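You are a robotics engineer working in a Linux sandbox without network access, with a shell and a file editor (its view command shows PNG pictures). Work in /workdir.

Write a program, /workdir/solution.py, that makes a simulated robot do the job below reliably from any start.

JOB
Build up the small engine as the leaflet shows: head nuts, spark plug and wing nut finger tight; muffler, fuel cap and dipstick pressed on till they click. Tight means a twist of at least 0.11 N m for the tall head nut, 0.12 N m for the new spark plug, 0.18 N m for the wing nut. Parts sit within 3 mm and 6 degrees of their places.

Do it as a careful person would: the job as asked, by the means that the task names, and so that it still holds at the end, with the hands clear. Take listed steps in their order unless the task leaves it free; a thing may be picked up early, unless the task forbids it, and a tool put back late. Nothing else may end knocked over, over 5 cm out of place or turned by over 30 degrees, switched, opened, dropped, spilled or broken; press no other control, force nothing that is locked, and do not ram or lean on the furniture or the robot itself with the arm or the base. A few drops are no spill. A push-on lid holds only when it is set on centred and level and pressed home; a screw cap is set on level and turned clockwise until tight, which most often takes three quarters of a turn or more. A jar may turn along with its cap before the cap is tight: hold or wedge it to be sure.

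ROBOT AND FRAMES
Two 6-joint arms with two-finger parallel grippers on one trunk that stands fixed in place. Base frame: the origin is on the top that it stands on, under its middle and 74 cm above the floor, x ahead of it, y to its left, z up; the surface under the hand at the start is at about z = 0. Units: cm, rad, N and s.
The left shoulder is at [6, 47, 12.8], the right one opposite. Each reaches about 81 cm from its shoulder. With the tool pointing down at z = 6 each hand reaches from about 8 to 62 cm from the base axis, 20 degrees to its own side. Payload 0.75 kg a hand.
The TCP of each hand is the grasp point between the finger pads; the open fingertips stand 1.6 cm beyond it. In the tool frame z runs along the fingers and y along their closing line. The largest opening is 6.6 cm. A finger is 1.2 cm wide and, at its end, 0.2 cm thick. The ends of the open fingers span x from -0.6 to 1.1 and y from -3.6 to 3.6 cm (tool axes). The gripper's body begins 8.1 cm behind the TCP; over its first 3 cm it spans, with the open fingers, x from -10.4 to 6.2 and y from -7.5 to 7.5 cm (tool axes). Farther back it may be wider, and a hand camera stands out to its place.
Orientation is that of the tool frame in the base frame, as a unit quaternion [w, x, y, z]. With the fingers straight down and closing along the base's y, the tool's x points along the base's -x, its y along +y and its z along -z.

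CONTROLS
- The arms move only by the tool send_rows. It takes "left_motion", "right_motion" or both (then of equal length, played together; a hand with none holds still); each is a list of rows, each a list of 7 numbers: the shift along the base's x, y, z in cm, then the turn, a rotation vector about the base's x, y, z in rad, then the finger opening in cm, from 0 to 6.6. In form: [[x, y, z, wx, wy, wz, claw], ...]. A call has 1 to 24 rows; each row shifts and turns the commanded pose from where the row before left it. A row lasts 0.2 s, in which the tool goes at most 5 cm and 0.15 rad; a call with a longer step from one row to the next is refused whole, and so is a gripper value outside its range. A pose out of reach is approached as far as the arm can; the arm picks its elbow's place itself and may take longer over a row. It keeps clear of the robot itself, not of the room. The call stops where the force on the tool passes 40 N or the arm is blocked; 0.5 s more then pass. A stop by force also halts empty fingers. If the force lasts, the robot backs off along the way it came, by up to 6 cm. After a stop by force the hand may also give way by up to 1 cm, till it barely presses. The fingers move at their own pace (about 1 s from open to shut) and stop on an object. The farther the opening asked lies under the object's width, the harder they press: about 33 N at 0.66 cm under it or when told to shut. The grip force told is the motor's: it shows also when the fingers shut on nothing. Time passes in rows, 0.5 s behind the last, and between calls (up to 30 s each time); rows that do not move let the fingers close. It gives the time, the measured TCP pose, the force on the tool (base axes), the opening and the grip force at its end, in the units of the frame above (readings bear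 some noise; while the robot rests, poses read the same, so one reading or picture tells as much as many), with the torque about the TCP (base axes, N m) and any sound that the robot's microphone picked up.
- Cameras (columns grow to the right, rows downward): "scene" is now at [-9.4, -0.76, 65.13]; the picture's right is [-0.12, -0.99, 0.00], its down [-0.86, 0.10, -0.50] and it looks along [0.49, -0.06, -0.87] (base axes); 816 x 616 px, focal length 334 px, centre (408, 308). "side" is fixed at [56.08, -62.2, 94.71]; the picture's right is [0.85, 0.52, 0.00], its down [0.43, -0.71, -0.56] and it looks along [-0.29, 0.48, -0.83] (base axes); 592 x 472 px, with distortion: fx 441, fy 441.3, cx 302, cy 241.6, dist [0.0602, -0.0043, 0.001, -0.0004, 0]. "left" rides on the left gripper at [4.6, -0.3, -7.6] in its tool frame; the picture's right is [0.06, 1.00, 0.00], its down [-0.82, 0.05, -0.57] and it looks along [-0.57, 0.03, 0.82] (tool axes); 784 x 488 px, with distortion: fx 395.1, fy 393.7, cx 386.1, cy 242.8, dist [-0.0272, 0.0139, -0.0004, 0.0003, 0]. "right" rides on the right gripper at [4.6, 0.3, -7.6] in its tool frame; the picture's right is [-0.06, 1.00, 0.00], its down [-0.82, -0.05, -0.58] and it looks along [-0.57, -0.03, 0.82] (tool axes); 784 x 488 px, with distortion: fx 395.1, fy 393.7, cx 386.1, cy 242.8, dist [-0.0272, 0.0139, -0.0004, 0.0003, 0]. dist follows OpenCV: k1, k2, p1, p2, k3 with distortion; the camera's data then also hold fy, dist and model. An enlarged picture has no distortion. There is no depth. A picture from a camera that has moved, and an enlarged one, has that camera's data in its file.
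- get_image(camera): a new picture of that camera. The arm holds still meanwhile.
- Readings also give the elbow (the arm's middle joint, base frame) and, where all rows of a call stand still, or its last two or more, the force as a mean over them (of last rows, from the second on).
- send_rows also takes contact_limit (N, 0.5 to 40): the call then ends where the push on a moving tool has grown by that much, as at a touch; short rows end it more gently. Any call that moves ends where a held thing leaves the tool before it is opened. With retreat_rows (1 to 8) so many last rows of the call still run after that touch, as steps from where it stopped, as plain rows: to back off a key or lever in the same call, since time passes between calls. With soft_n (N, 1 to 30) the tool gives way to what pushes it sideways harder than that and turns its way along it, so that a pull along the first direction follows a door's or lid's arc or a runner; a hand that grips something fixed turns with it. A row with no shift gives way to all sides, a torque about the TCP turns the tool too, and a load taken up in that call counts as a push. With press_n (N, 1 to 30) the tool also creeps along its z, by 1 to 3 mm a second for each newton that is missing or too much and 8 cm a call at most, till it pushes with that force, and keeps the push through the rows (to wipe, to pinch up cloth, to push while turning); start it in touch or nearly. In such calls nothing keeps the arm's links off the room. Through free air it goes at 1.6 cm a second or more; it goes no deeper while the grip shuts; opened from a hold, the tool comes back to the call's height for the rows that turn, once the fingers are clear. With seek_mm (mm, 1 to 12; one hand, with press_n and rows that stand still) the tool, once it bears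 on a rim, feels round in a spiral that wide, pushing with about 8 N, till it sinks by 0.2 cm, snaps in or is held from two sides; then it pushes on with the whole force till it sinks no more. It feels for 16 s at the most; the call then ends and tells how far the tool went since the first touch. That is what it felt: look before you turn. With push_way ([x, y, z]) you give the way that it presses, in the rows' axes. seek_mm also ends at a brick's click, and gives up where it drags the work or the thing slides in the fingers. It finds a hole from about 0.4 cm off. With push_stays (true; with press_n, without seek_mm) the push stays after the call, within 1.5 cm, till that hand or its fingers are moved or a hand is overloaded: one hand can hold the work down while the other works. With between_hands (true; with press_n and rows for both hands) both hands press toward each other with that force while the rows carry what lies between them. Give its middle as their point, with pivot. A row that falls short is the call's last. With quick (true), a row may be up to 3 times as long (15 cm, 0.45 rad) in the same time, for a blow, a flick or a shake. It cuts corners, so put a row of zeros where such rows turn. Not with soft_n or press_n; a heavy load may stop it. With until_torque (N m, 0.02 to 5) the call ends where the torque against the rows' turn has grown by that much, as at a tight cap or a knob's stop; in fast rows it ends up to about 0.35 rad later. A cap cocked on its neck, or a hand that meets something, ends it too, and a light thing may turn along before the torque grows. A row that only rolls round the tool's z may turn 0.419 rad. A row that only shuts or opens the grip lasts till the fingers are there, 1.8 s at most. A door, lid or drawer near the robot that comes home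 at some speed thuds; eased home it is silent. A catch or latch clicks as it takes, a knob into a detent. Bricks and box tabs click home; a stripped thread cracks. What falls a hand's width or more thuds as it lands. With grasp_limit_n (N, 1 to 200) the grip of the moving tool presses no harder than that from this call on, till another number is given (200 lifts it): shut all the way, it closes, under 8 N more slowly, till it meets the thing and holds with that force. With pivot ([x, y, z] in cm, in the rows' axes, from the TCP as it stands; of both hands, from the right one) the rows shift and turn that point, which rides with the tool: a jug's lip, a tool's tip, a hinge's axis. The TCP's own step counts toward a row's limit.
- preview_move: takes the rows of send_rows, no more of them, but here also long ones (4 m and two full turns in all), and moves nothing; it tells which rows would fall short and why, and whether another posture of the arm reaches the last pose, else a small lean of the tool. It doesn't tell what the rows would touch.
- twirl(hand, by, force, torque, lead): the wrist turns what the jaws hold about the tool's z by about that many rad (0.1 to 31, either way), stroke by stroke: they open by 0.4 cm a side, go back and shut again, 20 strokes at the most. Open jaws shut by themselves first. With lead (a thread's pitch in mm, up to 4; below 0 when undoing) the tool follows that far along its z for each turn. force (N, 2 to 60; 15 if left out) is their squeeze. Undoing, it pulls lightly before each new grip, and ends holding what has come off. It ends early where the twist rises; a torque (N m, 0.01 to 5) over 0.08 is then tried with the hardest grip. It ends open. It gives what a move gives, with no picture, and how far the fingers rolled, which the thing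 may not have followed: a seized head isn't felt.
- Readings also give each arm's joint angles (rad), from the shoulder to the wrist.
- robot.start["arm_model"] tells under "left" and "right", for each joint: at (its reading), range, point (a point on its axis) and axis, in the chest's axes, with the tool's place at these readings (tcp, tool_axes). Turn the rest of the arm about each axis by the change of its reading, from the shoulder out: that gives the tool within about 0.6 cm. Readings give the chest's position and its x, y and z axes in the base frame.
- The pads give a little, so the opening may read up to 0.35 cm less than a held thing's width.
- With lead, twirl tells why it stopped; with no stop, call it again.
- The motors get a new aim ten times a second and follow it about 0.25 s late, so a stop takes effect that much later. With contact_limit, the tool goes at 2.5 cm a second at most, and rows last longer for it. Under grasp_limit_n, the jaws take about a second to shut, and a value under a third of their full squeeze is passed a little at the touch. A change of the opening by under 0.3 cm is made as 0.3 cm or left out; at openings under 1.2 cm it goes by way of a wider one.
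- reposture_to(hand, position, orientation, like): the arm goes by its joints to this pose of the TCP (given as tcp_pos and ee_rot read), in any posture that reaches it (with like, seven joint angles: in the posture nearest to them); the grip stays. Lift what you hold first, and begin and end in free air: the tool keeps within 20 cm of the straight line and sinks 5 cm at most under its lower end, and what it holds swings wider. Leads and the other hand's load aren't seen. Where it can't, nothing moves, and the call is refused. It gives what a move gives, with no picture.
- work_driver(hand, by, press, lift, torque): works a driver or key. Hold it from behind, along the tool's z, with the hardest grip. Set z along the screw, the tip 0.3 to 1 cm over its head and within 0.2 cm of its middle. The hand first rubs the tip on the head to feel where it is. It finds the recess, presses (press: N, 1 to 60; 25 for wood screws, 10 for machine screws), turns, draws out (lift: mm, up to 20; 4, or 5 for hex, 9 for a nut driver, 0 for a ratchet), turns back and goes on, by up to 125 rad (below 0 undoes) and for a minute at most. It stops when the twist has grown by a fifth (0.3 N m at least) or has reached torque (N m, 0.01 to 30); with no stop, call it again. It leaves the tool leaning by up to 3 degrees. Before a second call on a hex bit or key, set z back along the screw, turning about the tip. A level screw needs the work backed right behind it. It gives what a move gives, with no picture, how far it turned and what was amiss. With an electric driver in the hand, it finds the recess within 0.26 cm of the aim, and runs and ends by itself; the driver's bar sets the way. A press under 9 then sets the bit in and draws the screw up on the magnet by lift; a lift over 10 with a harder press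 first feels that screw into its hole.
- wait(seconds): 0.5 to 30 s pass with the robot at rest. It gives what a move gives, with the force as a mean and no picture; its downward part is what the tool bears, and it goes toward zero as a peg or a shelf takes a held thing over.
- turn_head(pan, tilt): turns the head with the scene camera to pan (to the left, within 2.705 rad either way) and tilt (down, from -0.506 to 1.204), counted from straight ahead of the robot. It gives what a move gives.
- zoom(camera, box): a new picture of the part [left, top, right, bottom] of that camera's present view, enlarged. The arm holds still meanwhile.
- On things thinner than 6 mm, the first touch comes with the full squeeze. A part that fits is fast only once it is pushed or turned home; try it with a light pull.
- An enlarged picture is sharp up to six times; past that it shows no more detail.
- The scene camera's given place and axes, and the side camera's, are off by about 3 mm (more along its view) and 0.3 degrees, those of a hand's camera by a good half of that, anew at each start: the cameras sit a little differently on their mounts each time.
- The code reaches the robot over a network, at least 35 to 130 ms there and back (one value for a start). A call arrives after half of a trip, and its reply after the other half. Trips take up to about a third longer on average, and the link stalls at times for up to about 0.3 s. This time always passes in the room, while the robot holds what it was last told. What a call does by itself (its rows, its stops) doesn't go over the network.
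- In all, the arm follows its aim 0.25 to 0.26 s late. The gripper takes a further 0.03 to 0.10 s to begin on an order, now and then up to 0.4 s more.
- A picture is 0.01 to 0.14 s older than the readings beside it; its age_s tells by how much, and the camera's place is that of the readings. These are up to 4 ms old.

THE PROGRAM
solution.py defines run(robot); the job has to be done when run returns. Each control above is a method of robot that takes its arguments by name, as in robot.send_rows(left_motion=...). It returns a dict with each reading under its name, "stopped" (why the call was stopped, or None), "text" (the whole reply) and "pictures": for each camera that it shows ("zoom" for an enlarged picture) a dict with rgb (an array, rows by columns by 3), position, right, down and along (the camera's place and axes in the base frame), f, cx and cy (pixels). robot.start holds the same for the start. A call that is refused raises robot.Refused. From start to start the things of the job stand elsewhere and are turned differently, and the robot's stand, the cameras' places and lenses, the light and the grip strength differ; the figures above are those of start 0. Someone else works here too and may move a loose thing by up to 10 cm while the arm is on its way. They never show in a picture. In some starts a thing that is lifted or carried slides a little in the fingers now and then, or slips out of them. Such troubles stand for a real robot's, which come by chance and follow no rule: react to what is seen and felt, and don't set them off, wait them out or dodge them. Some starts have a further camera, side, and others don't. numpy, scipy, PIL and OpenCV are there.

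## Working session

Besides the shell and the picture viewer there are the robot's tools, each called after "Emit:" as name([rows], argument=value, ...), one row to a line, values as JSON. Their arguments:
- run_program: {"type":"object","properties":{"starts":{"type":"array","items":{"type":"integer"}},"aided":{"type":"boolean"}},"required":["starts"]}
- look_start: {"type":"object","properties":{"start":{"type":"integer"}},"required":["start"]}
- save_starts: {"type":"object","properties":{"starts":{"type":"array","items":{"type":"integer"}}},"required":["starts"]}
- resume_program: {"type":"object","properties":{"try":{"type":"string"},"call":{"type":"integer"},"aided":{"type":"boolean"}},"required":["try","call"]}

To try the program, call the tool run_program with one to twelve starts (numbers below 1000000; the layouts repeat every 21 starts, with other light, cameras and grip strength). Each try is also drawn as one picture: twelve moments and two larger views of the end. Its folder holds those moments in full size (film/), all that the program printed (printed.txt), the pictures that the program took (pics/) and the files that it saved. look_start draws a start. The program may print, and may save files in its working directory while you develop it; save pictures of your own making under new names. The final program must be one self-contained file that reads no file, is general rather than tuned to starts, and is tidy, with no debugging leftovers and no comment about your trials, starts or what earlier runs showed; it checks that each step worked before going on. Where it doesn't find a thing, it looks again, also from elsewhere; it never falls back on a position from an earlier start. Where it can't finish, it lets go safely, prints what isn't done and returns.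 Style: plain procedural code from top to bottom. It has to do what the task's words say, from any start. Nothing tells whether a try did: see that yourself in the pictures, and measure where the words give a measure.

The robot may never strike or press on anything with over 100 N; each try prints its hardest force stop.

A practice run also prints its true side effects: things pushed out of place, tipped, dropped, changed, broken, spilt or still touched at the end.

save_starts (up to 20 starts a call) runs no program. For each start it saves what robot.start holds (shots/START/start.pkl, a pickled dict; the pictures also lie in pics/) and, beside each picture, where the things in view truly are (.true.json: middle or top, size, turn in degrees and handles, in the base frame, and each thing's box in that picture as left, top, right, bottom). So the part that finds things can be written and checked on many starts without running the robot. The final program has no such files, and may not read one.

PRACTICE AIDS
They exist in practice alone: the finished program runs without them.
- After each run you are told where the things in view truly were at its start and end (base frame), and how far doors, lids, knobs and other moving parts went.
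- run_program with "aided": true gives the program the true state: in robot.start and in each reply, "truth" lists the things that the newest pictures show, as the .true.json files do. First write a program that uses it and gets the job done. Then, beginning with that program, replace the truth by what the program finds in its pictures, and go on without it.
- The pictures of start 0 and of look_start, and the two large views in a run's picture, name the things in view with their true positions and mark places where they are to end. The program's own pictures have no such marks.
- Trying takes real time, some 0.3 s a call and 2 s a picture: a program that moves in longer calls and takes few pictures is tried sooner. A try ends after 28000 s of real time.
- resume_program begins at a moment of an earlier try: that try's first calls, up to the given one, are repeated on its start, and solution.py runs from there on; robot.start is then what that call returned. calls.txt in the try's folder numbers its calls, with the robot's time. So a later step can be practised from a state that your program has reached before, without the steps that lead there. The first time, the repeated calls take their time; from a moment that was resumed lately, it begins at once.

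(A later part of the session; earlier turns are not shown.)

```bash
cd /workdir; cat src/k_handling.py src/m_job.py
```

```text
# ---------------------------------------------------------------- seeing a part from close by

FINE = [0.2, 0.15, 0.1, 0.07, 0.05, 0.04]


def new_part(name, frame):
    return SimpleNamespace(name=name, frame=frame, hand=None, in_hand=None, seat=None, seated=False)


def lose(part, why):
    world.parts = [kept for kept in world.parts if kept is not part]
    raise Trouble(f'the {part.name} {why}')


def middle_of(name, frame):
    return place(frame, shape_of(name).middle)


def twins(name, frame):
    """A pose, and for a hexagon also the one that is turned on by half a face."""
    return list(frame @ SPINS[:3 if KINDS[name].folds == 6 else 1:2])


def resting_freedom(name, frame, reach, height=0.15):
    spin = min(0.3 * reach, 0.2) if name not in KINDS or KINDS[name].folds or tilt(frame) > 0.5 else 0.0
    return freedom(middle_of(name, frame), [reach, reach, height], [0.012, 0.012, spin])


def sight_part(part, start, views, reach):
    """Fits a part that stands about in some views, the newest first; tells whether it is there."""
    hide_behind(views, [part])
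    result = search(shape_of(part.name), twins(part.name, start), views, resting_freedom(part.name, start, reach * 0.6), reach)
    if result.score > 0.4 and result.count > 20:
        part.frame = result.frame
        return True
    return False


def sight_held(part, views):
    """Fits a part in the fingers. It likely sits as before, but it may have slid."""
    hide_behind(views, [part])
    tool, shape = tool_now(part.hand), shape_of(part.name)
    before, pivot, axes = tool @ part.in_hand, place(tool, UP * 1.1), tool[:3, :3]
    free = freedom(pivot, [0.06, 0.07, 0.06], [0.03, 0.03, 0.03], axes)
    result = max((fit(shape, start, views, free, FINE) for start in twins(part.name, before)), key=lambda found: found.score)
    starts = [start for angle in (0, -0.1, 0.1, -0.2, 0.2, -0.3, 0.3) for start in twins(part.name, turned(before, axes[:, 1] * angle, pivot))]
    slid = search(shape, starts, views, freedom(pivot, [0.3, 0.08, 0.3], [0.04, 0.1, 0.04], axes), 1.0, 2)
    if slid.score > result.score + 0.08:
        result = slid
    if result.score < 0.3 or result.count < 15 or width_now(part.hand) < 0.2:
        raise Trouble(f'the {part.name} is not in the hand')
    part.in_hand = inverse(tool) @ result.frame


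def views_round(part, hand):
    """Views of a part's seat from the working hand, the idle hand and the head, and the seat's pose in them."""
    park(other(hand), watching=True)
    views = [look(hand)]
    engine = sight_engine(views[0])
    engine = world.engine if engine is None else engine
    for camera in (other(hand), 'scene'):
        view = look(camera, place(engine, (*part.seat[:2, 3], DECK + 1)), 9)
        result = fit_engine(view, 0.7)
        if result is not None:
            view.frame = engine @ inverse(result.frame) @ view.frame
            views.append(view)
    return views, engine @ part.seat


def sight_seated(part, hand):
    """Fits a part on or above its seat; gives its height, or None if it isn't there."""
    kind, shape = KINDS[part.name], shape_of(part.name)
    views, seat = views_round(part, hand)
    seat, turns = unspun(part.name, seat, part.frame), np.arange(6 if kind.folds == 6 else 1) * 10 * DEG
    play = 0.12 if part.name in ('element', 'strainer') else 0.04
    free = freedom(middle_of(part.name, seat), [play, play, 0.4], [0.015, 0.015, 0.15 if kind.folds > 1 else 0.01])
    starts = [shifted(seat, UP * height) @ pose(rotation=about_z(angle)) for height in np.arange(0, kind.entry + 0.3, 0.4) for angle in turns]
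    result = search(shape, starts, hide_behind(views, [part]), free, 0.3, 3)
    if result.score < 0.35 or result.count < 15:
        return None
    part.frame = result.frame
    return place(inverse(seat), result.frame[:3, 3])[2]


# ---------------------------------------------------------------- taking and putting

NUDGES = [(0, 0), (0, 0), (0.1, 0), (-0.1, 0), (0, 0.1), (0, -0.1)]


def unspun(name, target, frame):
    """The target, turned about its axis as the frame is, if the part's spin makes no difference."""
    if KINDS[name].folds == 1:
        return target
    rotation = (inverse(target) @ frame)[:3, :3]
    return target @ pose(rotation=about_z(np.arctan2(rotation[1, 0] - rotation[0, 1], rotation[0, 0] + rotation[1, 1])))


def carried_along(name, before, after):
    """The least motion that takes a part from one pose to another."""
    return (after if KINDS[name].folds == 2 else unspun(name, after, before)) @ inverse(before)


def tool_for(part, target, like):
    """The tool's pose, nearest to another one, that brings the held part to a target."""
    return unspun(part.name, target, like @ part.in_hand) @ inverse(part.in_hand)


def take(part, plan):
    """Picks a part up; if it lies so that the plan no longer serves, tells so and leaves it."""
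    hand, grasp, arm, start = plan.hand, plan.grasp, world.arms[plan.hand], part.frame
    park(other(hand))
    world.tried.append(plan.pick)
    arm.opening = min(open_width(grasp) + 1.0, 6.6)
    travel(hand, backward(hand, backed(plan.pick, 5.5)))
    views = []
    for back in (2.8, 0):
        views.insert(0, look(hand))
        if not sight_part(part, start, views, 1.5):
            world.tried.pop()
            world.ruled_out.append((part.name, middle_of(part.name, start)))
            lose(part, 'is not where it was')
        pick = carried_along(part.name, start, part.frame) @ plan.pick
        if back and arm_room(hand, backward(hand, line(backed(pick, 4), pick, 4)), open_width(grasp), things([part])).min() < -0.05:
            return False
        arm.opening = open_width(grasp)
        glide(hand, backed(pick, back), 0.8)
        settle(hand, backed(pick, back), 0.06 if grasp.sink else 0.1, UP * TIP)
    if grasp.sink:
        set_fingers(hand, 0, grasp_limit_n=3)
        glide(hand, backed(pick, -grasp.sink), 0.15, False)
    set_fingers(hand, 0, grasp_limit_n=KINDS[part.name].squeeze)
    tool, lift = tool_now(hand), lift_of(part)
    part.hand, part.in_hand, part.seated = hand, inverse(tool) @ part.frame, False
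    part.in_hand[1, 3] -= place(part.in_hand, grasp.at)[1]
    glide(hand, shifted(tool, UP * lift), 0.5, False)
    sight_held(part, [look(hand)])
    return True


def height_over(part, seat):
    return place(inverse(seat), (tool_now(part.hand) @ part.in_hand)[:3, 3])[2]


def lower_into(part, put, lowest):
    """Brings the held part over its seat and down to a height above it; where it catches, tries again close by."""
    hand, kind = part.hand, KINDS[part.name]
    travel(hand, backward(hand, tool_for(part, shifted(world.engine @ part.seat, UP * (kind.entry + 1.5)), put)))
    for attempt, nudge in enumerate(NUDGES):
        for above in (0.8, 0.25)[attempt > 0:]:
            views, seat = views_round(part, hand)
            sight_held(part, views)
            target = shifted(seat, (*nudge, 0))
            settle(hand, tool_for(part, shifted(target, UP * (kind.entry + above)), put), 0.04 + 0.1 * above, part.in_hand[:3, 3])
        for height in sorted({max(kind.entry - 0.7, lowest), lowest}, reverse=True):
            glide(hand, tool_for(part, shifted(target, UP * height), put), 0.25, False)
            if height_over(part, seat) > max(height, kind.stop) + min(0.35, (kind.entry - kind.stop) / 2):
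                break
        else:
            return shifted(seat, UP * kind.stop)
        glide(hand, tool_for(part, shifted(target, UP * (kind.entry + 0.8)), put), 0.5, False)
    raise Trouble(f'the {part.name} does not go in')


def let_go(part, frame):
    hand = part.hand
    frame = unspun(part.name, frame, tool_now(hand) @ part.in_hand)
    set_fingers(hand, width_now(hand) + 0.3 + KINDS[part.name].spread)
    part.hand, part.frame = None, frame
    glide(hand, backed(tool_now(hand), 3.5), 0.7)


def put_down(part, put, target):
    """Sets the held part on the table."""
    hand = part.hand
    travel(hand, backward(hand, tool_for(part, shifted(target, UP * 3), put)))
    glide(hand, tool_for(part, shifted(target, UP * 0.5), put), 0.6)
    glide(hand, tool_for(part, shifted(target, -UP * 0.15), put), 0.2, False)
    let_go(part, shifted(target, -UP * 0.1))


def bring(part):
    """Takes a part, by way of the table if it lies awkwardly, and sets it on its seat; gives the hand that did it."""
    for _ in range(6):
        goals = goals_on_engine(part.name, part.seat)
        plan = plan_move(part, goals)
        if plan.cost > 4.5:
            table = goals_on_table(part, goals)
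            first = plan_move(part, table)
            if first.cost + 1 < plan.cost:
                if take(part, first):
                    put_down(part, first.put, table.frames[first.goal])
                continue
        if np.isfinite(plan.cost) and take(part, plan):
            frame, part.seated = lower_into(part, plan.put, goals.heights[plan.goal]), True
            let_go(part, frame)
            return plan.hand
    raise Trouble(f'there is no way to take the {part.name}')


# ---------------------------------------------------------------- screwing and pressing

def twist_now(hand):
    """The torque against a clockwise turn, the wrist's friction included."""
    return -np.dot(world.reading[hand + '_wrist_torque'], tool_now(hand)[:3, 2])


def roll(hand, angle, opening, joints=None, **limits):
    """Sets the fingers and turns the last joint alone, the others resting at some angles; tells if it got through."""
    arm, count = world.arms[hand], int(abs(angle) / 0.41) + 1
    rows = [[0.0] * 6 + [opening]] * (opening != arm.opening)
    if joints is not None:
        aim = np.r_[aim_for(hand, joints)[:5], arm.aim[5]]
        rows += [row for row, _ in rows_through(hand, [aim], opening)]
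        arm.aim = aim
    rows += [[0.0] * 3 + (forward(hand, arm.aim)[:3, 2] * angle / count).tolist() + [opening]] * count
    arm.aim, arm.opening = arm.aim + angle * np.eye(6)[5], opening
    if ask('send_rows', **{hand + '_motion': rows}, **limits)['stopped']:
        retake(hand)
        return False
    return True


def from_above(part, hold, opening, lean_cost, sweep):
    """The hand and the pose for a grip along a part's axis, leaning no more than the reach asks."""
    point, options = place(part.frame, hold.at), []
    for hand, lean in product(HANDS, np.array([0, 2, 3, 4, 5, 6.5, 10, 15, 22]) * DEG):
        axis = np.cross(UP, unit((SHOULDER[hand] - point) * [1, 1, 0]))
        tools = np.array([turned(frame @ gripping(hold), axis * lean, point) for frame in part.frame @ SPINS[::24 // (KINDS[part.name].folds or 8)]])
        costs, joints = visit_costs(hand, tools[:, None])
        room = arm_room(hand, joints[:, 0], opening, things([part]))
        costs += lean_cost * lean + np.where((room.min() if sweep else room) > 0, 0, 10) + 0.1 * np.abs(joints[:, 0, 5] + sweep)
        options.append((costs.min(), hand, tools[costs.argmin()]))
    cost, hand, tool = min(options, key=lambda option: option[0])
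    if cost > 10:
        raise Trouble(f'the {part.name} is out of reach')
    return hand, tool


def hover_over(part, hand, tool):
    """Goes to just above a pose at a part on its seat and looks; gives the corrected pose and the part's height."""
    start, kind = part.frame, KINDS[part.name]
    park(other(hand), watching=True)
    joints = backward(hand, tool)
    travel(hand, raised(hand, joints, 3))
    height = sight_seated(part, hand)
    if height is None:
        lose(part, 'is not on its place')
    spin = heading((inverse(start) @ part.frame)[:3, 0]) * bool(kind.folds)
    spin = wrapped(spin, 2 * np.pi / (kind.folds or 1))
    return shifted(tool, part.frame[:3, 3] - start[:3, 3]) @ pose(rotation=about_z(-spin)), height


def wrist_friction(hand):
    opening, twists = world.arms[hand].opening, []
    for angle in (0.15, -0.15):
        roll(hand, angle, opening, grasp_limit_n=200)
        twists.append(twist_now(hand))
    return np.clip((twists[0] - twists[1]) / 2, 0.07, 0.2)


def screw_down(part):
    """Turns a part down its thread until it is tight: in long strokes at first, then feeling the twist step by step."""
    kind = KINDS[part.name]
    thread, face, lead = kind.thread, 2 * np.pi / kind.folds, kind.thread.pitch / (2 * np.pi)
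    opening, end = thread.hold.width + 0.75, (face * (5.4 // face) + thread.play) / 2
    hand, tool = from_above(part, thread.hold, opening, 25, end)
    arm = world.arms[hand]
    arm.opening = opening
    tool, first = hover_over(part, hand, tool)
    glide(hand, backed(tool, 1.2), 0.6)
    settle(hand, tool, 0.07, UP)
    friction, twist, wary, play = wrist_friction(hand), 0.0, 0, thread.play
    height = kind.stop if first > kind.stop - 0.25 else first
    while twist < thread.twist and height > -0.4:
        joints = backward(hand, shifted(tool, UP * (max(height, 0) - first)))
        if arm.aim[5] > end - 0.05 and twist < 0.1 or arm.aim[5] > 2.9:
            roll(hand, -face * ((arm.aim[5] + end + 0.1 - thread.play) // face) - thread.play, opening, joints)
            settle(hand, forward(hand, np.r_[joints[:5], joints_now(hand)[5]]), 0.2, UP)
            play = thread.play
        before, free = joints_now(hand)[5], min(end - arm.aim[5], (height - 0.08) / lead + play)
        rest = joints if arm.opening == opening else None
        if free > 0.5 and wary <= 0 and twist < 0.1:
            wary = 0 if roll(hand, free, thread.shut, rest, until_torque=0.16) else 2
        else:
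            roll(hand, 0.08 if twist > 0.1 or wary == 2 else 0.3, thread.shut, rest)
            wary -= 1
        done = max(joints_now(hand)[5] - before, 0.05)
        twist, height, play = twist_now(hand) - friction, height - max(done - play, 0) * lead, max(play - done, 0)
        if width_now(hand) < 1.0:
            twist, height = 0.0, -1.0
    roll(hand, -thread.play / 2, opening + 0.3)
    glide(hand, forward(hand, raised(hand, joints_now(hand), 3)), 0.7)
    if twist < thread.twist:
        raise Trouble(f'the {part.name} does not get tight')
    return hand


def press_home(part):
    """Pushes a part down with the shut fingers, harder and harder, until it clicks or is down."""
    hand, tool = from_above(part, grip(KINDS[part.name].top, 0, TIP), 0.0, 3, 0)
    world.arms[hand].opening = 2.0
    tool, height = hover_over(part, hand, tool)
    set_fingers(hand, 0, grasp_limit_n=200)
    settle(hand, shifted(tool, UP * 0.3), 0.1, UP * TIP)
    for force in (10, 17, 24, 30):
        reply = ask('send_rows', **{hand + '_motion': [[0.0] * 7] * 10}, press_n=force, push_way=[0, 0, -1])
        if reply.get('heard') or reply['stopped'] or tool_now(hand)[2, 3] < tool[2, 3] - height - 0.1:
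            break
    retake(hand)
    world.arms[hand].opening = 2.0
    travel(hand, raised(hand, joints_now(hand), 3.5))
    return hand


# ---------------------------------------------------------------- the job

def look_at_seat(part):
    """Brings a hand's camera to a part's seat; gives the hand."""
    point, options = middle_of(part.name, world.engine @ part.seat), []
    for hand, swing, lean in product(HANDS, (-0.5, 0, 0.5), (0.15, 0.4)):
        joints = backward(hand, viewing_pose(hand, point, 8, swing, lean, 0))
        options.append((posture_cost(joints) + 0.01 * norm(point - SHOULDER[hand]) + 10 * (path_room(hand, joints[None])[0] < 1), hand, joints))
    _, hand, joints = min(options, key=lambda option: option[0])
    park(other(hand), watching=True)
    world.arms[hand].opening = 6.6
    travel(hand, joints)
    return hand


def height_on_seat(part, hand):
    """How high a part stands over its place, as the hand sees it from where it is or from a better place."""
    height = sight_seated(part, hand)
    if height is None:
        height = sight_seated(part, look_at_seat(part))
    if height is None:
        lose(part, 'is not on its place')
    return height


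def part_for(name, seat):
    """The part that is on this seat already, else the handiest loose one; one that is nowhere may have fallen into place."""
    for searched in (False, True):
        parts = [part for part in world.parts if part.name == name and (part.seat is seat or not part.seated)]
        for part in parts:
            part.seat = seat
        if len(parts) > 1:
            return min(parts, key=lambda part: -1 if part.seated else plan_move(part, goals_on_engine(name, seat)).cost)
        if parts:
            return parts[0]
        if not searched:
            survey()
    part = new_part(name, world.engine @ seat)
    part.seat, part.seated = seat, True
    world.parts.append(part)
    height_on_seat(part, look_at_seat(part))
    return part


def fit_on(name, seat):
    """Sets a part on its seat, fastens it and checks that it is down."""
    kind, part = KINDS[name], part_for(name, seat)
    height = height_on_seat(part, look_at_seat(part) if part.seated else bring(part))
    if height > kind.stop + 0.35 and not kind.top:
        height = height_on_seat(part, bring(part))
    if kind.thread:
        height = height_on_seat(part, screw_down(part))
    if kind.top and height > 0.2:
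        height = height_on_seat(part, press_home(part))
    if height > 0.25:
        raise Trouble(f'the {name} stands too high')
    world.tried.clear()


def set_aside(part):
    """Sets a held part on a free spot of the table."""
    table = goals_on_table(part, goals_on_engine(part.name, part.seat))
    table.costs = table.costs.clip(max=10)
    puts = put_options(table, part.hand, inverse(part.in_hand))
    costs = with_room(part.hand, puts.costs, puts.joints, [width_now(part.hand) + 1], things([part]))
    if np.isfinite(costs).any():
        put_down(part, puts.tools[costs.argmin()], table.frames[puts.index[costs.argmin()]])
    else:
        put_down(part, world.tried[-1], part.frame)


def clear_hands():
    """Empties the hands safely and takes them out of the way."""
    for hand in HANDS:
        part = held_by(hand)
        if part and width_now(hand) > 0.2:
            set_aside(part)
        elif part:
            world.parts = [kept for kept in world.parts if kept is not part]
        if world.arms[hand].opening < width_now(hand) - 0.2:
            set_fingers(hand, width_now(hand) + 0.8)
        park(hand)


def persist(action, *arguments):
    """Does a step, starting over with clear hands after any trouble; tells whether it got done."""
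    for attempt in range(6):
        try:
            if attempt:
                clear_hands()
            action(*arguments)
            return True
        except (Trouble, world.robot.Refused) as trouble:
            print(f'trouble: {trouble}')
    return False


def get_ready():
    find_engine()
    find_leaflet()
    for hand in HANDS:
        calibrate_arm(hand)
    survey()


def run(robot):
    begin(robot)
    steps = [(name, seat) for name, kind in KINDS.items() for seat in kind.seats]
    if persist(get_ready):
        while steps and persist(fit_on, *steps[0]):
            steps.pop(0)
    persist(clear_hands)
    print('not done: ' + ', '.join(name for name, _ in steps) if steps else 'the engine is built')
```

```bash
cd /workdir; cat src/f_things.py src/i_grasps.py
```

```text
# ---------------------------------------------------------------- the engine (origin under its deck)

DECK = 16.0
STUDS = [(-3.0, 4.0), (3.6, -4.0), (3.0, 4.0), (-3.6, -4.0)]
SEATS = {'intake valve': (-1.6, -2.6, 1.34), 'exhaust valve': (1.6, -2.6, 1.14)}
NECK, OIL_TUBE, CARBURETTOR, SPIGOT = (1.2, 11.2), (-6.8, 7.0), (-3.0, -10.5), (6.6, -8.8)


def engine_solids():
    solids = [prism(oblong(-8.5, 8.5, -11.5, 13.5), 0, 0.5),
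              prism(oblong(-5.0, 5.0, -6.5, 6.5, 1.0), 0.3, 9.1, edges=False),
              prism(oblong(-4.6, 4.6, -5.1, 5.1, 1.0), 8.5, DECK - 0.5, edges=False),
              prism(oblong(-4.7, 4.7, -5.2, 5.2, 1.0), DECK - 0.6, DECK),
              rod(2.34, DECK - 0.15, DECK + 1, (0, 1.3), hollow=True, edges=False),
              rod(2.32, DECK - 1, DECK, (0, 1.3))]
    solids += [prism(polygon(0.58, 6, (x, y)), 0.3, 1.06) for x in (-7.2, 7.2) for y in (-10.2, 12.2)]
    for x, y, radius in SEATS.values():
        solids += [lathe([(0, 9), (0.33, 9), (0.33, DECK - 1.2), (radius, DECK - 0.2), (radius, 17), (0, 17)],
                         (x, y), hollow=True, edges=False), ring(radius, DECK, (x, y))]
    for stud in STUDS[:2]:
        solids += [rod(0.6, DECK - 0.7, 17, stud, hollow=True, edges=False), ring(0.6, DECK, stud)]
    solids += [lathe([(0, 15), (0.38, 15), (0.38, 19.1), (0.29, 19.23), (0, 19.23)], stud) for stud in STUDS]
    return solids + [
        prism(oblong(-4.9, 5.2, 7.4, 14.7, 1.0), 7.6, 14.4, edges=False),
        rod(1.54, 10, 15, NECK, hollow=True, edges=False),
        lathe([(1.54, 13.9), (1.84, 13.9), (1.84, 15.7), (1.54, 15.7)], NECK),
        lathe([(0.6, 4), (0.98, 4), (0.98, 13.5), (0.6, 13.5)], OIL_TUBE),
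        lathe([(0, 8.6), (1.7, 8.6), (2.0, 10.45), (1.6, 10.75), (1.6, 14.8), (2.02, 14.8), (2.02, 15.0),
               (0.28, 15.0), (0.28, 20.1), (0.18, 20.2), (0, 20.2)], CARBURETTOR),
        pipe(1.2, (*CARBURETTOR, 12.6), (-3, -4, 12.6), edges=False),
        lathe([(0, 12.5), (1.34, 12.5), (1.34, 12.8), (0.86, 12.8), (0.86, 14.4), (0.76, 14.5), (0, 14.5)], SPIGOT),
        pipe(0.85, (*SPIGOT, 12.6), (*SPIGOT, 11.1), edges=False),
        pipe(0.85, (*SPIGOT, 11.1), (2.5, -4.5, 11.6), edges=False),
        pipe(5.4, (-7.05, 0, 6.4), (-4.85, 0, 6.4)),
        pipe(4.0, (-8.7, 0, 6.4), (-7, 0, 6.4), edges=False),
        pipe(0.6, (-7.7, -2.6, 11.5), (-7.7, -5.4, 9.5), edges=False),
        pipe(0.4, (5.6, 8, 7.9), (5.6, -6, 8.1), edges=False), pipe(0.4, (5.6, -6, 8.1), (-2, -10, 9.1), edges=False),
        pipe(1.0, (4, 0, 6.4), (8.4, 0, 6.4), edges=False)]


# ---------------------------------------------------------------- the parts (origin at the foot, z up as fitted)

PLUG_HOLE = (0.0, -1.2)
HEAD_FOOT = DECK + 0.2
BOSS, PLUG_BOSS = 2.0, 3.0
STAND_TOP, RACK_TOP, RACK_HOLES = 1.2, 4.0, (-7.2, -2.4, 2.4, 7.2)


def valve_solids(radius):
    return [lathe([(0, 0), (0.2, 0), (0.29, 0.12), (0.29, 5.88), (radius, 6.8), (radius, 7), (0, 7)])]


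def gasket_solids():
    holes = [(0.64, stud) for stud in STUDS] + [(2.35, (0, 1.3)), (2.0, (0, -1.4)), (1.27, (-1.6, -2.6)), (1.27, (1.6, -2.6))]
    return [prism(oblong(-4.7, 4.7, -5.2, 5.2, 1.0), 0, 0.2)] + \
        [solid for radius, at in holes for solid in (rod(radius, -1, 1, at, hollow=True, edges=False), ring(radius, 0.2, at))]


def head_solids():
    solids = [prism(oblong(-4.7, 4.7, -5.2, 5.2, 1.0), 0, 1.15)]
    for y in 0.9 * np.arange(-5.5, 6):
        spans = [(-1.55, 1.55)] if abs(y) > 3 else [(-4.55, -1.2), (1.2, 4.55)] if y < 0 else [(-4.55, 4.55)]
        solids += [prism(oblong(*span, y - 0.14, y + 0.14), 0.8, 2.4 if abs(y) > 3 else 2.9) for span in spans]
    for at, inner, outer, top in [*zip(STUDS, (0.63, 0.63, 0.47, 0.47), [1.08] * 4, [BOSS] * 4), (PLUG_HOLE, 0.71, 1.35, PLUG_BOSS)]:
        solids += [rod(inner, -1, 4, at, hollow=True, edges=False), lathe([(inner, 0), (outer, 0), (outer, top), (inner, top)], at)]
    return solids


def wing_nut_solids():
    wing = np.array([(0.65, 0.1), (1.2, 0.35), (1.8, 1.25), (1.6, 2.0), (0.95, 1.9), (0.65, 0.8)])
    return [lathe([(0.33, 0), (0.75, 0), (0.75, 0.92), (0.33, 0.92)])] + \
        [prism(wing * [side, 1], -0.19, 0.19, pose(rotation=about_x(90 * DEG))) for side in (-1, 1)]


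SOLIDS = {
    'engine': engine_solids(),
    'intake valve': valve_solids(1.2),
    'exhaust valve': valve_solids(1.0),
    'dowel sleeve': [lathe([(0.44, 0), (0.5, 0), (0.6, 0.4), (0.6, 1.0), (0.5, 1.4), (0.44, 1.4)])],
    'gasket': gasket_solids(),
    'head': head_solids(),
    'head nut': [rod(1.05, 0, 0.25), prism(polygon(0.866, 6), 0.1, 2.8), rod(0.43, -1, 4, hollow=True, edges=False),
                 ring(0.43, 2.8), ring(0.43, 0)],
    'spark plug': [lathe([(0, 0), (0.6, 0), (0.69, 0.12), (0.69, 1.4), (0, 1.4)]), prism(polygon(1.205, 6), 1.33, 2.66),
                   lathe([(0, 2.5), (0.62, 2.5), (0.6, 6.02), (0.33, 6.3), (0.31, 7.0), (0.21, 7.2), (0, 7.2)])],
    'pan': [lathe([(0.32, 0), (2.9, 0), (2.9, 1.3), (2.75, 1.3), (2.75, 0.2), (0.32, 0.2)])],
    'element': [lathe([(1.4, 0), (2.55, 0), (2.55, 3.6), (1.4, 3.6)]), ring(2.53, 0.38), ring(2.53, 3.22)],
    'lid': [lathe([(2.7, 0), (2.9, 0), (2.9, 0.9), (2.76, 1.2), (0.34, 1.2), (0.34, 1.0), (2.7, 1.0)])],
    'wing nut': wing_nut_solids(),
    'strainer': [lathe([(0, 0), (1.2, 0), (1.33, 0.25), (1.33, 3.0), (1.7, 3.0), (1.7, 3.2), (1.12, 3.2), (1.12, 0.3), (0, 0.3)])],
    'fuel cap': [lathe([(1.9, 0), (2.35, 0), (2.35, 1.75), (0, 2.0), (0, 1.3), (1.9, 1.3)])],
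    'dipstick': [lathe([(0, 0), (0.19, 0), (0.19, 6.3), (0.58, 6.8), (0.58, 7.7), (1.15, 7.7), (1.15, 9.67), (0.86, 10), (0, 10)])],
    'muffler': [lathe([(1.0, 0), (1.34, 0), (1.34, 1.9), (2.09, 2.7), (2.09, 4.4), (2.17, 4.6), (2.09, 4.8), (2.09, 6.8),
                       (1.59, 7.5), (0, 7.5), (0, 1.8), (1.0, 1.8)])],
    'rack': [prism(oblong(-2.8, 2.8, -10, 10), 0, RACK_TOP)],
    'leaflet': [prism([(0, 0), (19, 0), (15, 26.4)], -21, 21, pose(rotation=about_x(90 * DEG)))],
    'stand': [prism(oblong(-3.6, 3.6, y - 0.45, y + 0.45), 0, STAND_TOP) for y in (-2.5, 2.5)] + [prism(oblong(-0.8, 0.8, -2.5, 2.5), 0, 0.6)],
}


@lru_cache(None)
def shape_of(name):
    """The fine shape, for the pictures."""
    size = max(np.ptp(solid_box(solid), axis=0).max() for solid in SOLIDS[name])
    return build(SOLIDS[name], np.clip(size / 40, 0.1, 0.3), max(min(size / 100, 0.15), size / 170, 0.05), 0.3)


@lru_cache(None)
def bulk_of(name):
    """The coarse shape, for keeping clear."""
    return build(SOLIDS[name], 0.8, 0.2 if name in KINDS else 0.3, 5.0 if name == 'engine' else 3.0)


def kind(seats, entry, let_go, grips, rests, folds=0, spread=0.8, squeeze=200, stop=0.0, thread=None, top=None):
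    """What the job needs to know of a kind of part.

    seats: its places on the engine. entry: how high above the seat it first meets the engine.
    let_go: the heights at which it may be let go, the best first. rests: the tilts at which it may lie.
    folds: its symmetry, 0 if round. spread: how far the fingers open to let go. squeeze: the hardest grip that it bears.
    stop: how high it stays until it is screwed down along its thread, or pressed home on its top.
    """
    return SimpleNamespace(seats=[pose(seat) for seat in seats], entry=entry, let_go=let_go, grips=grips, rests=rests,
                           folds=folds, spread=spread, squeeze=squeeze, stop=stop, thread=thread, top=top)


def grip(at, width, depth, cost=0.0, closing=(0, 1, 0), sink=0.0):
    """A place on a part (or a height on its axis) that is held so far beyond the TCP.

    Dear grips only serve to shift the part. In a narrow gap, the fingers sink further once they are nearly shut.
    """
    return SimpleNamespace(at=np.array(at if np.ndim(at) else UP * at, float), width=width, depth=depth, cost=cost,
                           closing=closing, sink=sink)


def thread(pitch, twist, hold, shut=0.0, play=0.0):
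    """A thread's pitch, the twist (N m) to which it is tightened, and the grip for turning.

    Fingers that push against wings only shut so far, and have some play before they meet them.
    """
    return SimpleNamespace(pitch=pitch, twist=twist, hold=hold, shut=shut, play=play)


DEAR, CROSSWISE = 2.0, (1, 0, 0)


def valve_kind(name, lean, radius):
    grips = [grip(3.9, 0.58, 1.25), grip(3.4, 0.58, 1.25, 0.1), grip(3.7, 0.58, 1.42, 0.6), grip(4.8, 0.58, 1.3, 0.8),
             grip(1.8, 0.58, 1.42, DEAR), grip(6.85, 2 * radius, 1.2, DEAR)]
    return kind([(*SEATS[name][:2], DECK - 7)], 6.0, [4.4, 4.9, 3.5], grips, [lean, 180], spread=2 * radius, top=7.0)


KINDS = {
    'intake valve': valve_kind('intake valve', 82.3, 1.2),
    'exhaust valve': valve_kind('exhaust valve', 84.0, 1.0),
    'dowel sleeve': kind([(*stud, DECK - 0.7) for stud in STUDS[:2]], 3.93, [0.4, 0.9, 1.6],
                         [grip(0.85, 1.2, 1.25), grip(0.85, 1.2, 1.42, 0.5), grip(0.7, 1.4, 1.3, DEAR, UP)], [0, 90]),
    'gasket': kind([(0, 0, DECK)], 3.23, [0.35, 0.9],
                   [grip((0, 4.42, 0.1), 1.55, 1.3), grip((0, -4.3, 0.1), 1.8, 1.3)] +
                   [grip((x, 1.3, 0.1), 2.35, 1.3, 0, CROSSWISE) for x in (-3.52, 3.52)], [0], 1, 0.6, 15),
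    'head': kind([(0, 0, HEAD_FOOT)], 3.03, [0.0], [grip((0, -0.08, 2.75), 4.94, 1.35, sink=0.45)], [0], 1, 0.1),
    'head nut': kind([(*stud, HEAD_FOOT + BOSS) for stud in STUDS], 1.03, [0.45],
                     [grip(1.9, 1.73, 1.15), grip(1.9, 1.73, 1.35, 0.5), grip(1.4, 2.8, 1.25, DEAR, UP)], [0, 97, 180], 6,
                     stop=0.75, thread=thread(0.125, 0.2, grip(1.9, 1.73, 0.85))),
    'spark plug': kind([(*PLUG_HOLE, HEAD_FOOT + PLUG_BOSS - 1.25)], 1.25, [0.3], [grip(2.1, 2.3, 1.05)], [0, 90], 6,
                       stop=0.51, thread=thread(0.125, 0.22, grip(2.05, 2.42, 1.0))),
    'pan': kind([(*CARBURETTOR, 15.0)], 5.2, [0.0], [grip(0.8, 5.8, 1.1), grip(0.8, 5.8, 1.35, 0.5)], [0, 180]),
    'element': kind([(*CARBURETTOR, 15.3)], 4.9, [0.0], [grip(3.2, 5.1, 1.0)], [0, 90], squeeze=15),
    'lid': kind([(*CARBURETTOR, 18.0)], 1.3, [0.0], [grip(0.65, 5.8, 1.2), grip(0.65, 5.8, 1.4, 0.5)], [0, 180]),
    'wing nut': kind([(*CARBURETTOR, 19.2)], 1.0, [0.45],
                     [grip(1.25, 3.6, 1.15, 0, CROSSWISE), grip(0.46, 0.92, 1.25, DEAR, UP)], [0, 90], 2,
                     stop=0.6, thread=thread(0.1, 0.28, grip(1.25, 3.6, 0.85), 1.65, 0.6)),
    'strainer': kind([(*NECK, 12.7)], 3.0, [0.5, 1.0], [grip(3.1, 3.4, 1.2)], [0, 97, 180], squeeze=15),
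    'fuel cap': kind([(*NECK, 14.5)], 1.2, [0.4], [grip(1.1, 4.7, 1.0)], [0, 180], stop=0.5, top=2.0),
    'dipstick': kind([(*OIL_TUBE, 5.8)], 7.7, [0.5], [grip(8.8, 2.3, 0.9)], [83], stop=0.6, top=10.0),
    'muffler': kind([(*SPIGOT, 12.8)], 1.7, [0.5], [grip(3.7, 4.18, 0.8), grip(5.7, 4.18, 0.8, 0.1)], [0, 90, 180], stop=0.7, top=7.5),
}

TINTS = {  # how much brighter and redder than the table (logarithms)
    'intake valve': (-0.4, 0.05), 'exhaust valve': (-1.0, 0.36), 'dowel sleeve': (-0.52, 0.27), 'gasket': (-1.0, 0.95),
    'head': (-0.47, 0), 'head nut': (-1.0, 0), 'spark plug': (-0.2, 0), 'pan': (-1.05, 0), 'element': (-0.7, 0.65),
    'lid': (-0.65, 0.82), 'wing nut': (-0.4, 0.1), 'strainer': (-0.37, 0), 'fuel cap': (-1.2, 0.03),
    'dipstick': (-0.4, 0.5), 'muffler': (-0.58, 0.07), 'rack': (-0.41, 0.4)}
RACK_FEET = {'spark plug': 2.75, 'dipstick': 0.3}


# ---------------------------------------------------------------- choosing grasps

SPINS = pose(rotation=spins(2, np.arange(24) * 15 * DEG))
LEANS = np.arange(-180, 180, 7.5) * DEG


def gripping(hold, lean=0.0, flip=0):
    """The tool's pose in the part's frame for a grip, leaning from the part's axis."""
    square = turn(np.cross((0, 1, 0), hold.closing) * 90 * DEG)
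    return backed(pose(hold.at, square @ about_z(np.pi * flip) @ about_y(np.pi - lean)), hold.depth)


@lru_cache(None)
def grasps_of(name):
    """The ways to hold a part, each with the tool's pose in the part's frame."""
    grasps = []
    for hold in KINDS[name].grips:
        hulls = [hull_planes(piece, 0) for piece in hand_pieces(hold.width)]
        endwise = hold.closing is UP
        for lean, flip in product(LEANS[::12] if endwise and KINDS[name].folds != 2 else LEANS, range(1 + (KINDS[name].folds == 1 or endwise))):
            tool = gripping(hold, lean, flip)
            points = place(inverse(tool), shape_of(name).creases[:, :3])
            if all((points @ planes[:, :3].T + planes[:, 3]).max(1).min() > -0.13 for planes in hulls):
                grasps.append(SimpleNamespace(**vars(hold), tool=tool, lean=lean))
    return grasps


def alike(name, frame, any_spin=False):
    """The poses of a part that come to the same thing."""
    folds = KINDS[name].folds
    return frame @ SPINS[::24 if folds == 1 else 12 if folds == 2 and not any_spin else 1]


def posture_cost(joints):
    """Grows where the arm is stretched, folded, twisted or near a limit."""
    q = np.moveaxis(joints, -1, 0)
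    cost = 8 * (0.8 - q[2]).clip(0) ** 2 + 4 * (q[2] - 2.6).clip(0) ** 2 + 3 * (0.7 - q[4]).clip(0) ** 2 + \
        0.12 * q[3] ** 2 + 0.03 * q[5] ** 2 + 10 * (np.abs(q[5]) - 2.7).clip(0) ** 2
    return np.where(in_range(joints), cost, np.inf)


def visit_costs(hand, tools):
    """The cost of the postures for each series of poses (series, poses, 4, 4), and those postures."""
    joints = backward(hand, tools)
    smooth = np.abs(np.diff(joints, axis=1)).max((1, 2), initial=0) < 1.0
    return np.where(smooth, posture_cost(joints).max(1), np.inf), joints


def with_room(hand, costs, joints, openings, obstacles, least=0.06):
    """Adds the cost of tight places to those costs."""
    costs, possible = costs.copy(), np.isfinite(costs)
    if possible.any():
        rooms = [arm_room(hand, joints[possible].reshape(-1, 6), opening, obstacles) for opening in openings]
        room = np.reshape(rooms, (len(openings), possible.sum(), -1)).min((0, 2))
        costs[possible] += np.where(room > least, 0.25 / (room.clip(0) + 0.15), np.inf)
    return costs


def open_width(grasp):
    return min(grasp.width + (0.4 if grasp.sink else 0.9), 6.6)


def goals_on_engine(name, seat):
    """The poses at which a part may be let go over its seat, with their costs and the height of the way down."""
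    kind = KINDS[name]
    frames = [alike(name, shifted(world.engine @ seat, UP * height), True) for height in kind.let_go]
    heights = np.repeat(kind.let_go, len(frames[0]))
    return SimpleNamespace(frames=np.vstack(frames), costs=np.abs(heights - heights[0]), rises=kind.entry + 1.5 - heights, heights=heights,
                           dearest=DEAR)


def lift_of(part):
    """How far a part has to go straight up to come free."""
    foot = part.frame[:3, 3]
    if part.seated:
        return 1.5 + max(part.seat[2, 3] + KINDS[part.name].entry - foot[2], 0)
    if 'rack' in world.furniture and distance_to(bulk_of('rack'), place(inverse(world.furniture['rack']), foot + UP * 0.5)) < 0:
        return 1.2 + RACK_TOP - foot[2]
    return 1.5


def pick_options(part, hand, grasp):
    tools = alike(part.name, part.frame) @ grasp.tool
    tools = tools[(tools[:, 2, 2] < -0.45) & (np.abs(tools[:, 2, 1]) < 0.45)]
    costs, joints = visit_costs(hand, np.stack([backed(tools, 5.5), backed(tools, 2), tools, shifted(tools, UP * lift_of(part))], 1))
    costs += grasp.cost + 1.5 * (tools[:, 2, 2] + 1) + 6 * tools[:, 2, 1] ** 2
    for tried in world.tried:
        unlike = norm(tools[:, :3, 2] - tried[:3, 2], axis=1) + norm(np.cross(tools[:, :3, 1], tried[:3, 1]), axis=1)
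        costs += 0.8 * (unlike < 0.3) * (norm(tools[:, :3, 3] - tried[:3, 3], axis=1) < 3)
    return SimpleNamespace(tools=tools, costs=costs, joints=joints)


def put_options(goals, hand, grip):
    tools = goals.frames @ grip
    index = np.nonzero((tools[:, 2, 2] < 0.15) & (np.abs(tools[:, 2, 1]) < 0.45))[0]
    tools, rises = tools[index], goals.rises[index, None] * UP
    costs, joints = visit_costs(hand, np.stack([shifted(tools, rises), shifted(tools, rises / 2), tools, backed(tools, 2.5)], 1))
    return SimpleNamespace(tools=tools, costs=costs + goals.costs[index] + 1.5 * (tools[:, 2, 2] + 1), joints=joints, index=index)


def plan_move(part, goals, hands=HANDS):
    """The best grasp to take a part from where it is to one of some goals."""
    obstacles, options = things([part]), []
    for hand, grasp in product(hands, grasps_of(part.name)):
        picks = pick_options(part, hand, grasp)
        if np.isfinite(picks.costs).any() and grasp.cost < goals.dearest:
            puts = put_options(goals, hand, grasp.tool)
            options.append((picks.costs.min() + puts.costs.min(initial=np.inf), hand, grasp, picks, puts))
    best = SimpleNamespace(cost=np.inf)
    for bound, hand, grasp, picks, puts in sorted(options, key=lambda option: option[0]):
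        if bound + 0.3 >= best.cost:
            break
        pick_costs = with_room(hand, picks.costs, picks.joints, [open_width(grasp)], obstacles)
        if pick_costs.min() + puts.costs.min() < best.cost:
            put_costs = with_room(hand, puts.costs, puts.joints, [grasp.width, min(grasp.width + KINDS[part.name].spread, 6.6)], obstacles)
            while pick_costs.min() + put_costs.min() < best.cost and not clears_base(hand, picks.joints[pick_costs.argmin(), 2]):
                pick_costs[pick_costs.argmin()] = np.inf
            if pick_costs.min() + put_costs.min() < best.cost:
                best = SimpleNamespace(cost=pick_costs.min() + put_costs.min(), hand=hand, grasp=grasp,
                                       pick=picks.tools[pick_costs.argmin()], put=puts.tools[put_costs.argmin()],
                                       goal=puts.index[put_costs.argmin()])
    return best


def resting_pose(name, spot, lean, yaw):
    """A part on the table with its middle over a spot, its top leaning by so many degrees towards yaw."""
    shape, rotation = shape_of(name), about_z(yaw) @ about_y(lean * DEG) @ about_z(90 * DEG)
    low = (shape.creases[:, :3] @ rotation[2]).min()
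    return pose((*(spot - (rotation @ shape.middle)[:2]), -low), rotation)


def free_spots(part):
    """For each arm a roomy spot in easy reach, and one between the arms."""
    spots = np.mgrid[10:46:1.5, -48:48.1:1.5].reshape(2, -1).T
    around = np.vstack([polygon(radius, 12) for radius in (0.1, 2.5, 5)])
    balls = np.dstack([spots[:, None] + around, np.ones((len(spots), len(around)))])
    obstacles = things([part])
    room = np.minimum(room_around(balls, 0.0, obstacles, False), room_around(balls + UP * 8, 0.0, obstacles, False))
    reach = np.array([norm(spots - SHOULDER[hand][:2], axis=1) for hand in HANDS])
    merits = [room.clip(max=3) - 0.01 * (reach[k] - 38) ** 2 - 0.03 * norm(spots - part.frame[:2, 3], axis=1) for k in (0, 1)]
    return [spots[merit.argmax()] for merit in merits + [room.clip(max=3) - 0.01 * (reach.max(0) - 38) ** 2]]


def goals_on_table(part, goals):
    """Poses on the table from which the part could well be taken to its goals."""
    frames, costs = [], []
    for spot in free_spots(part):
        yaw = heading(SHOULDER[HANDS[int(spot[1] < 0)]][:2] - spot)
        for lean in set(KINDS[part.name].rests) - {180}:
            for swing in [0] if lean == 0 and KINDS[part.name].folds != 1 else [0, -50, 50] if lean else range(0, 360, 60):
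                frame = resting_pose(part.name, spot, lean, yaw + swing * DEG)
                if part_room(part.name, frame[None], things([part]), False)[0] > 1:
                    stand_in = SimpleNamespace(**{**vars(part), 'frame': frame})
                    real, part.frame = part.frame, None
                    cost = plan_move(stand_in, goals).cost
                    part.frame = real
                    frames += list(alike(part.name, shifted(frame, UP * 0.1), lean == 0))
                    costs += [cost] * (len(frames) - len(costs))
    return SimpleNamespace(frames=np.reshape(frames, (-1, 4, 4)), costs=np.array(costs), rises=np.full(len(costs), 3.0),
                           dearest=np.inf)
```

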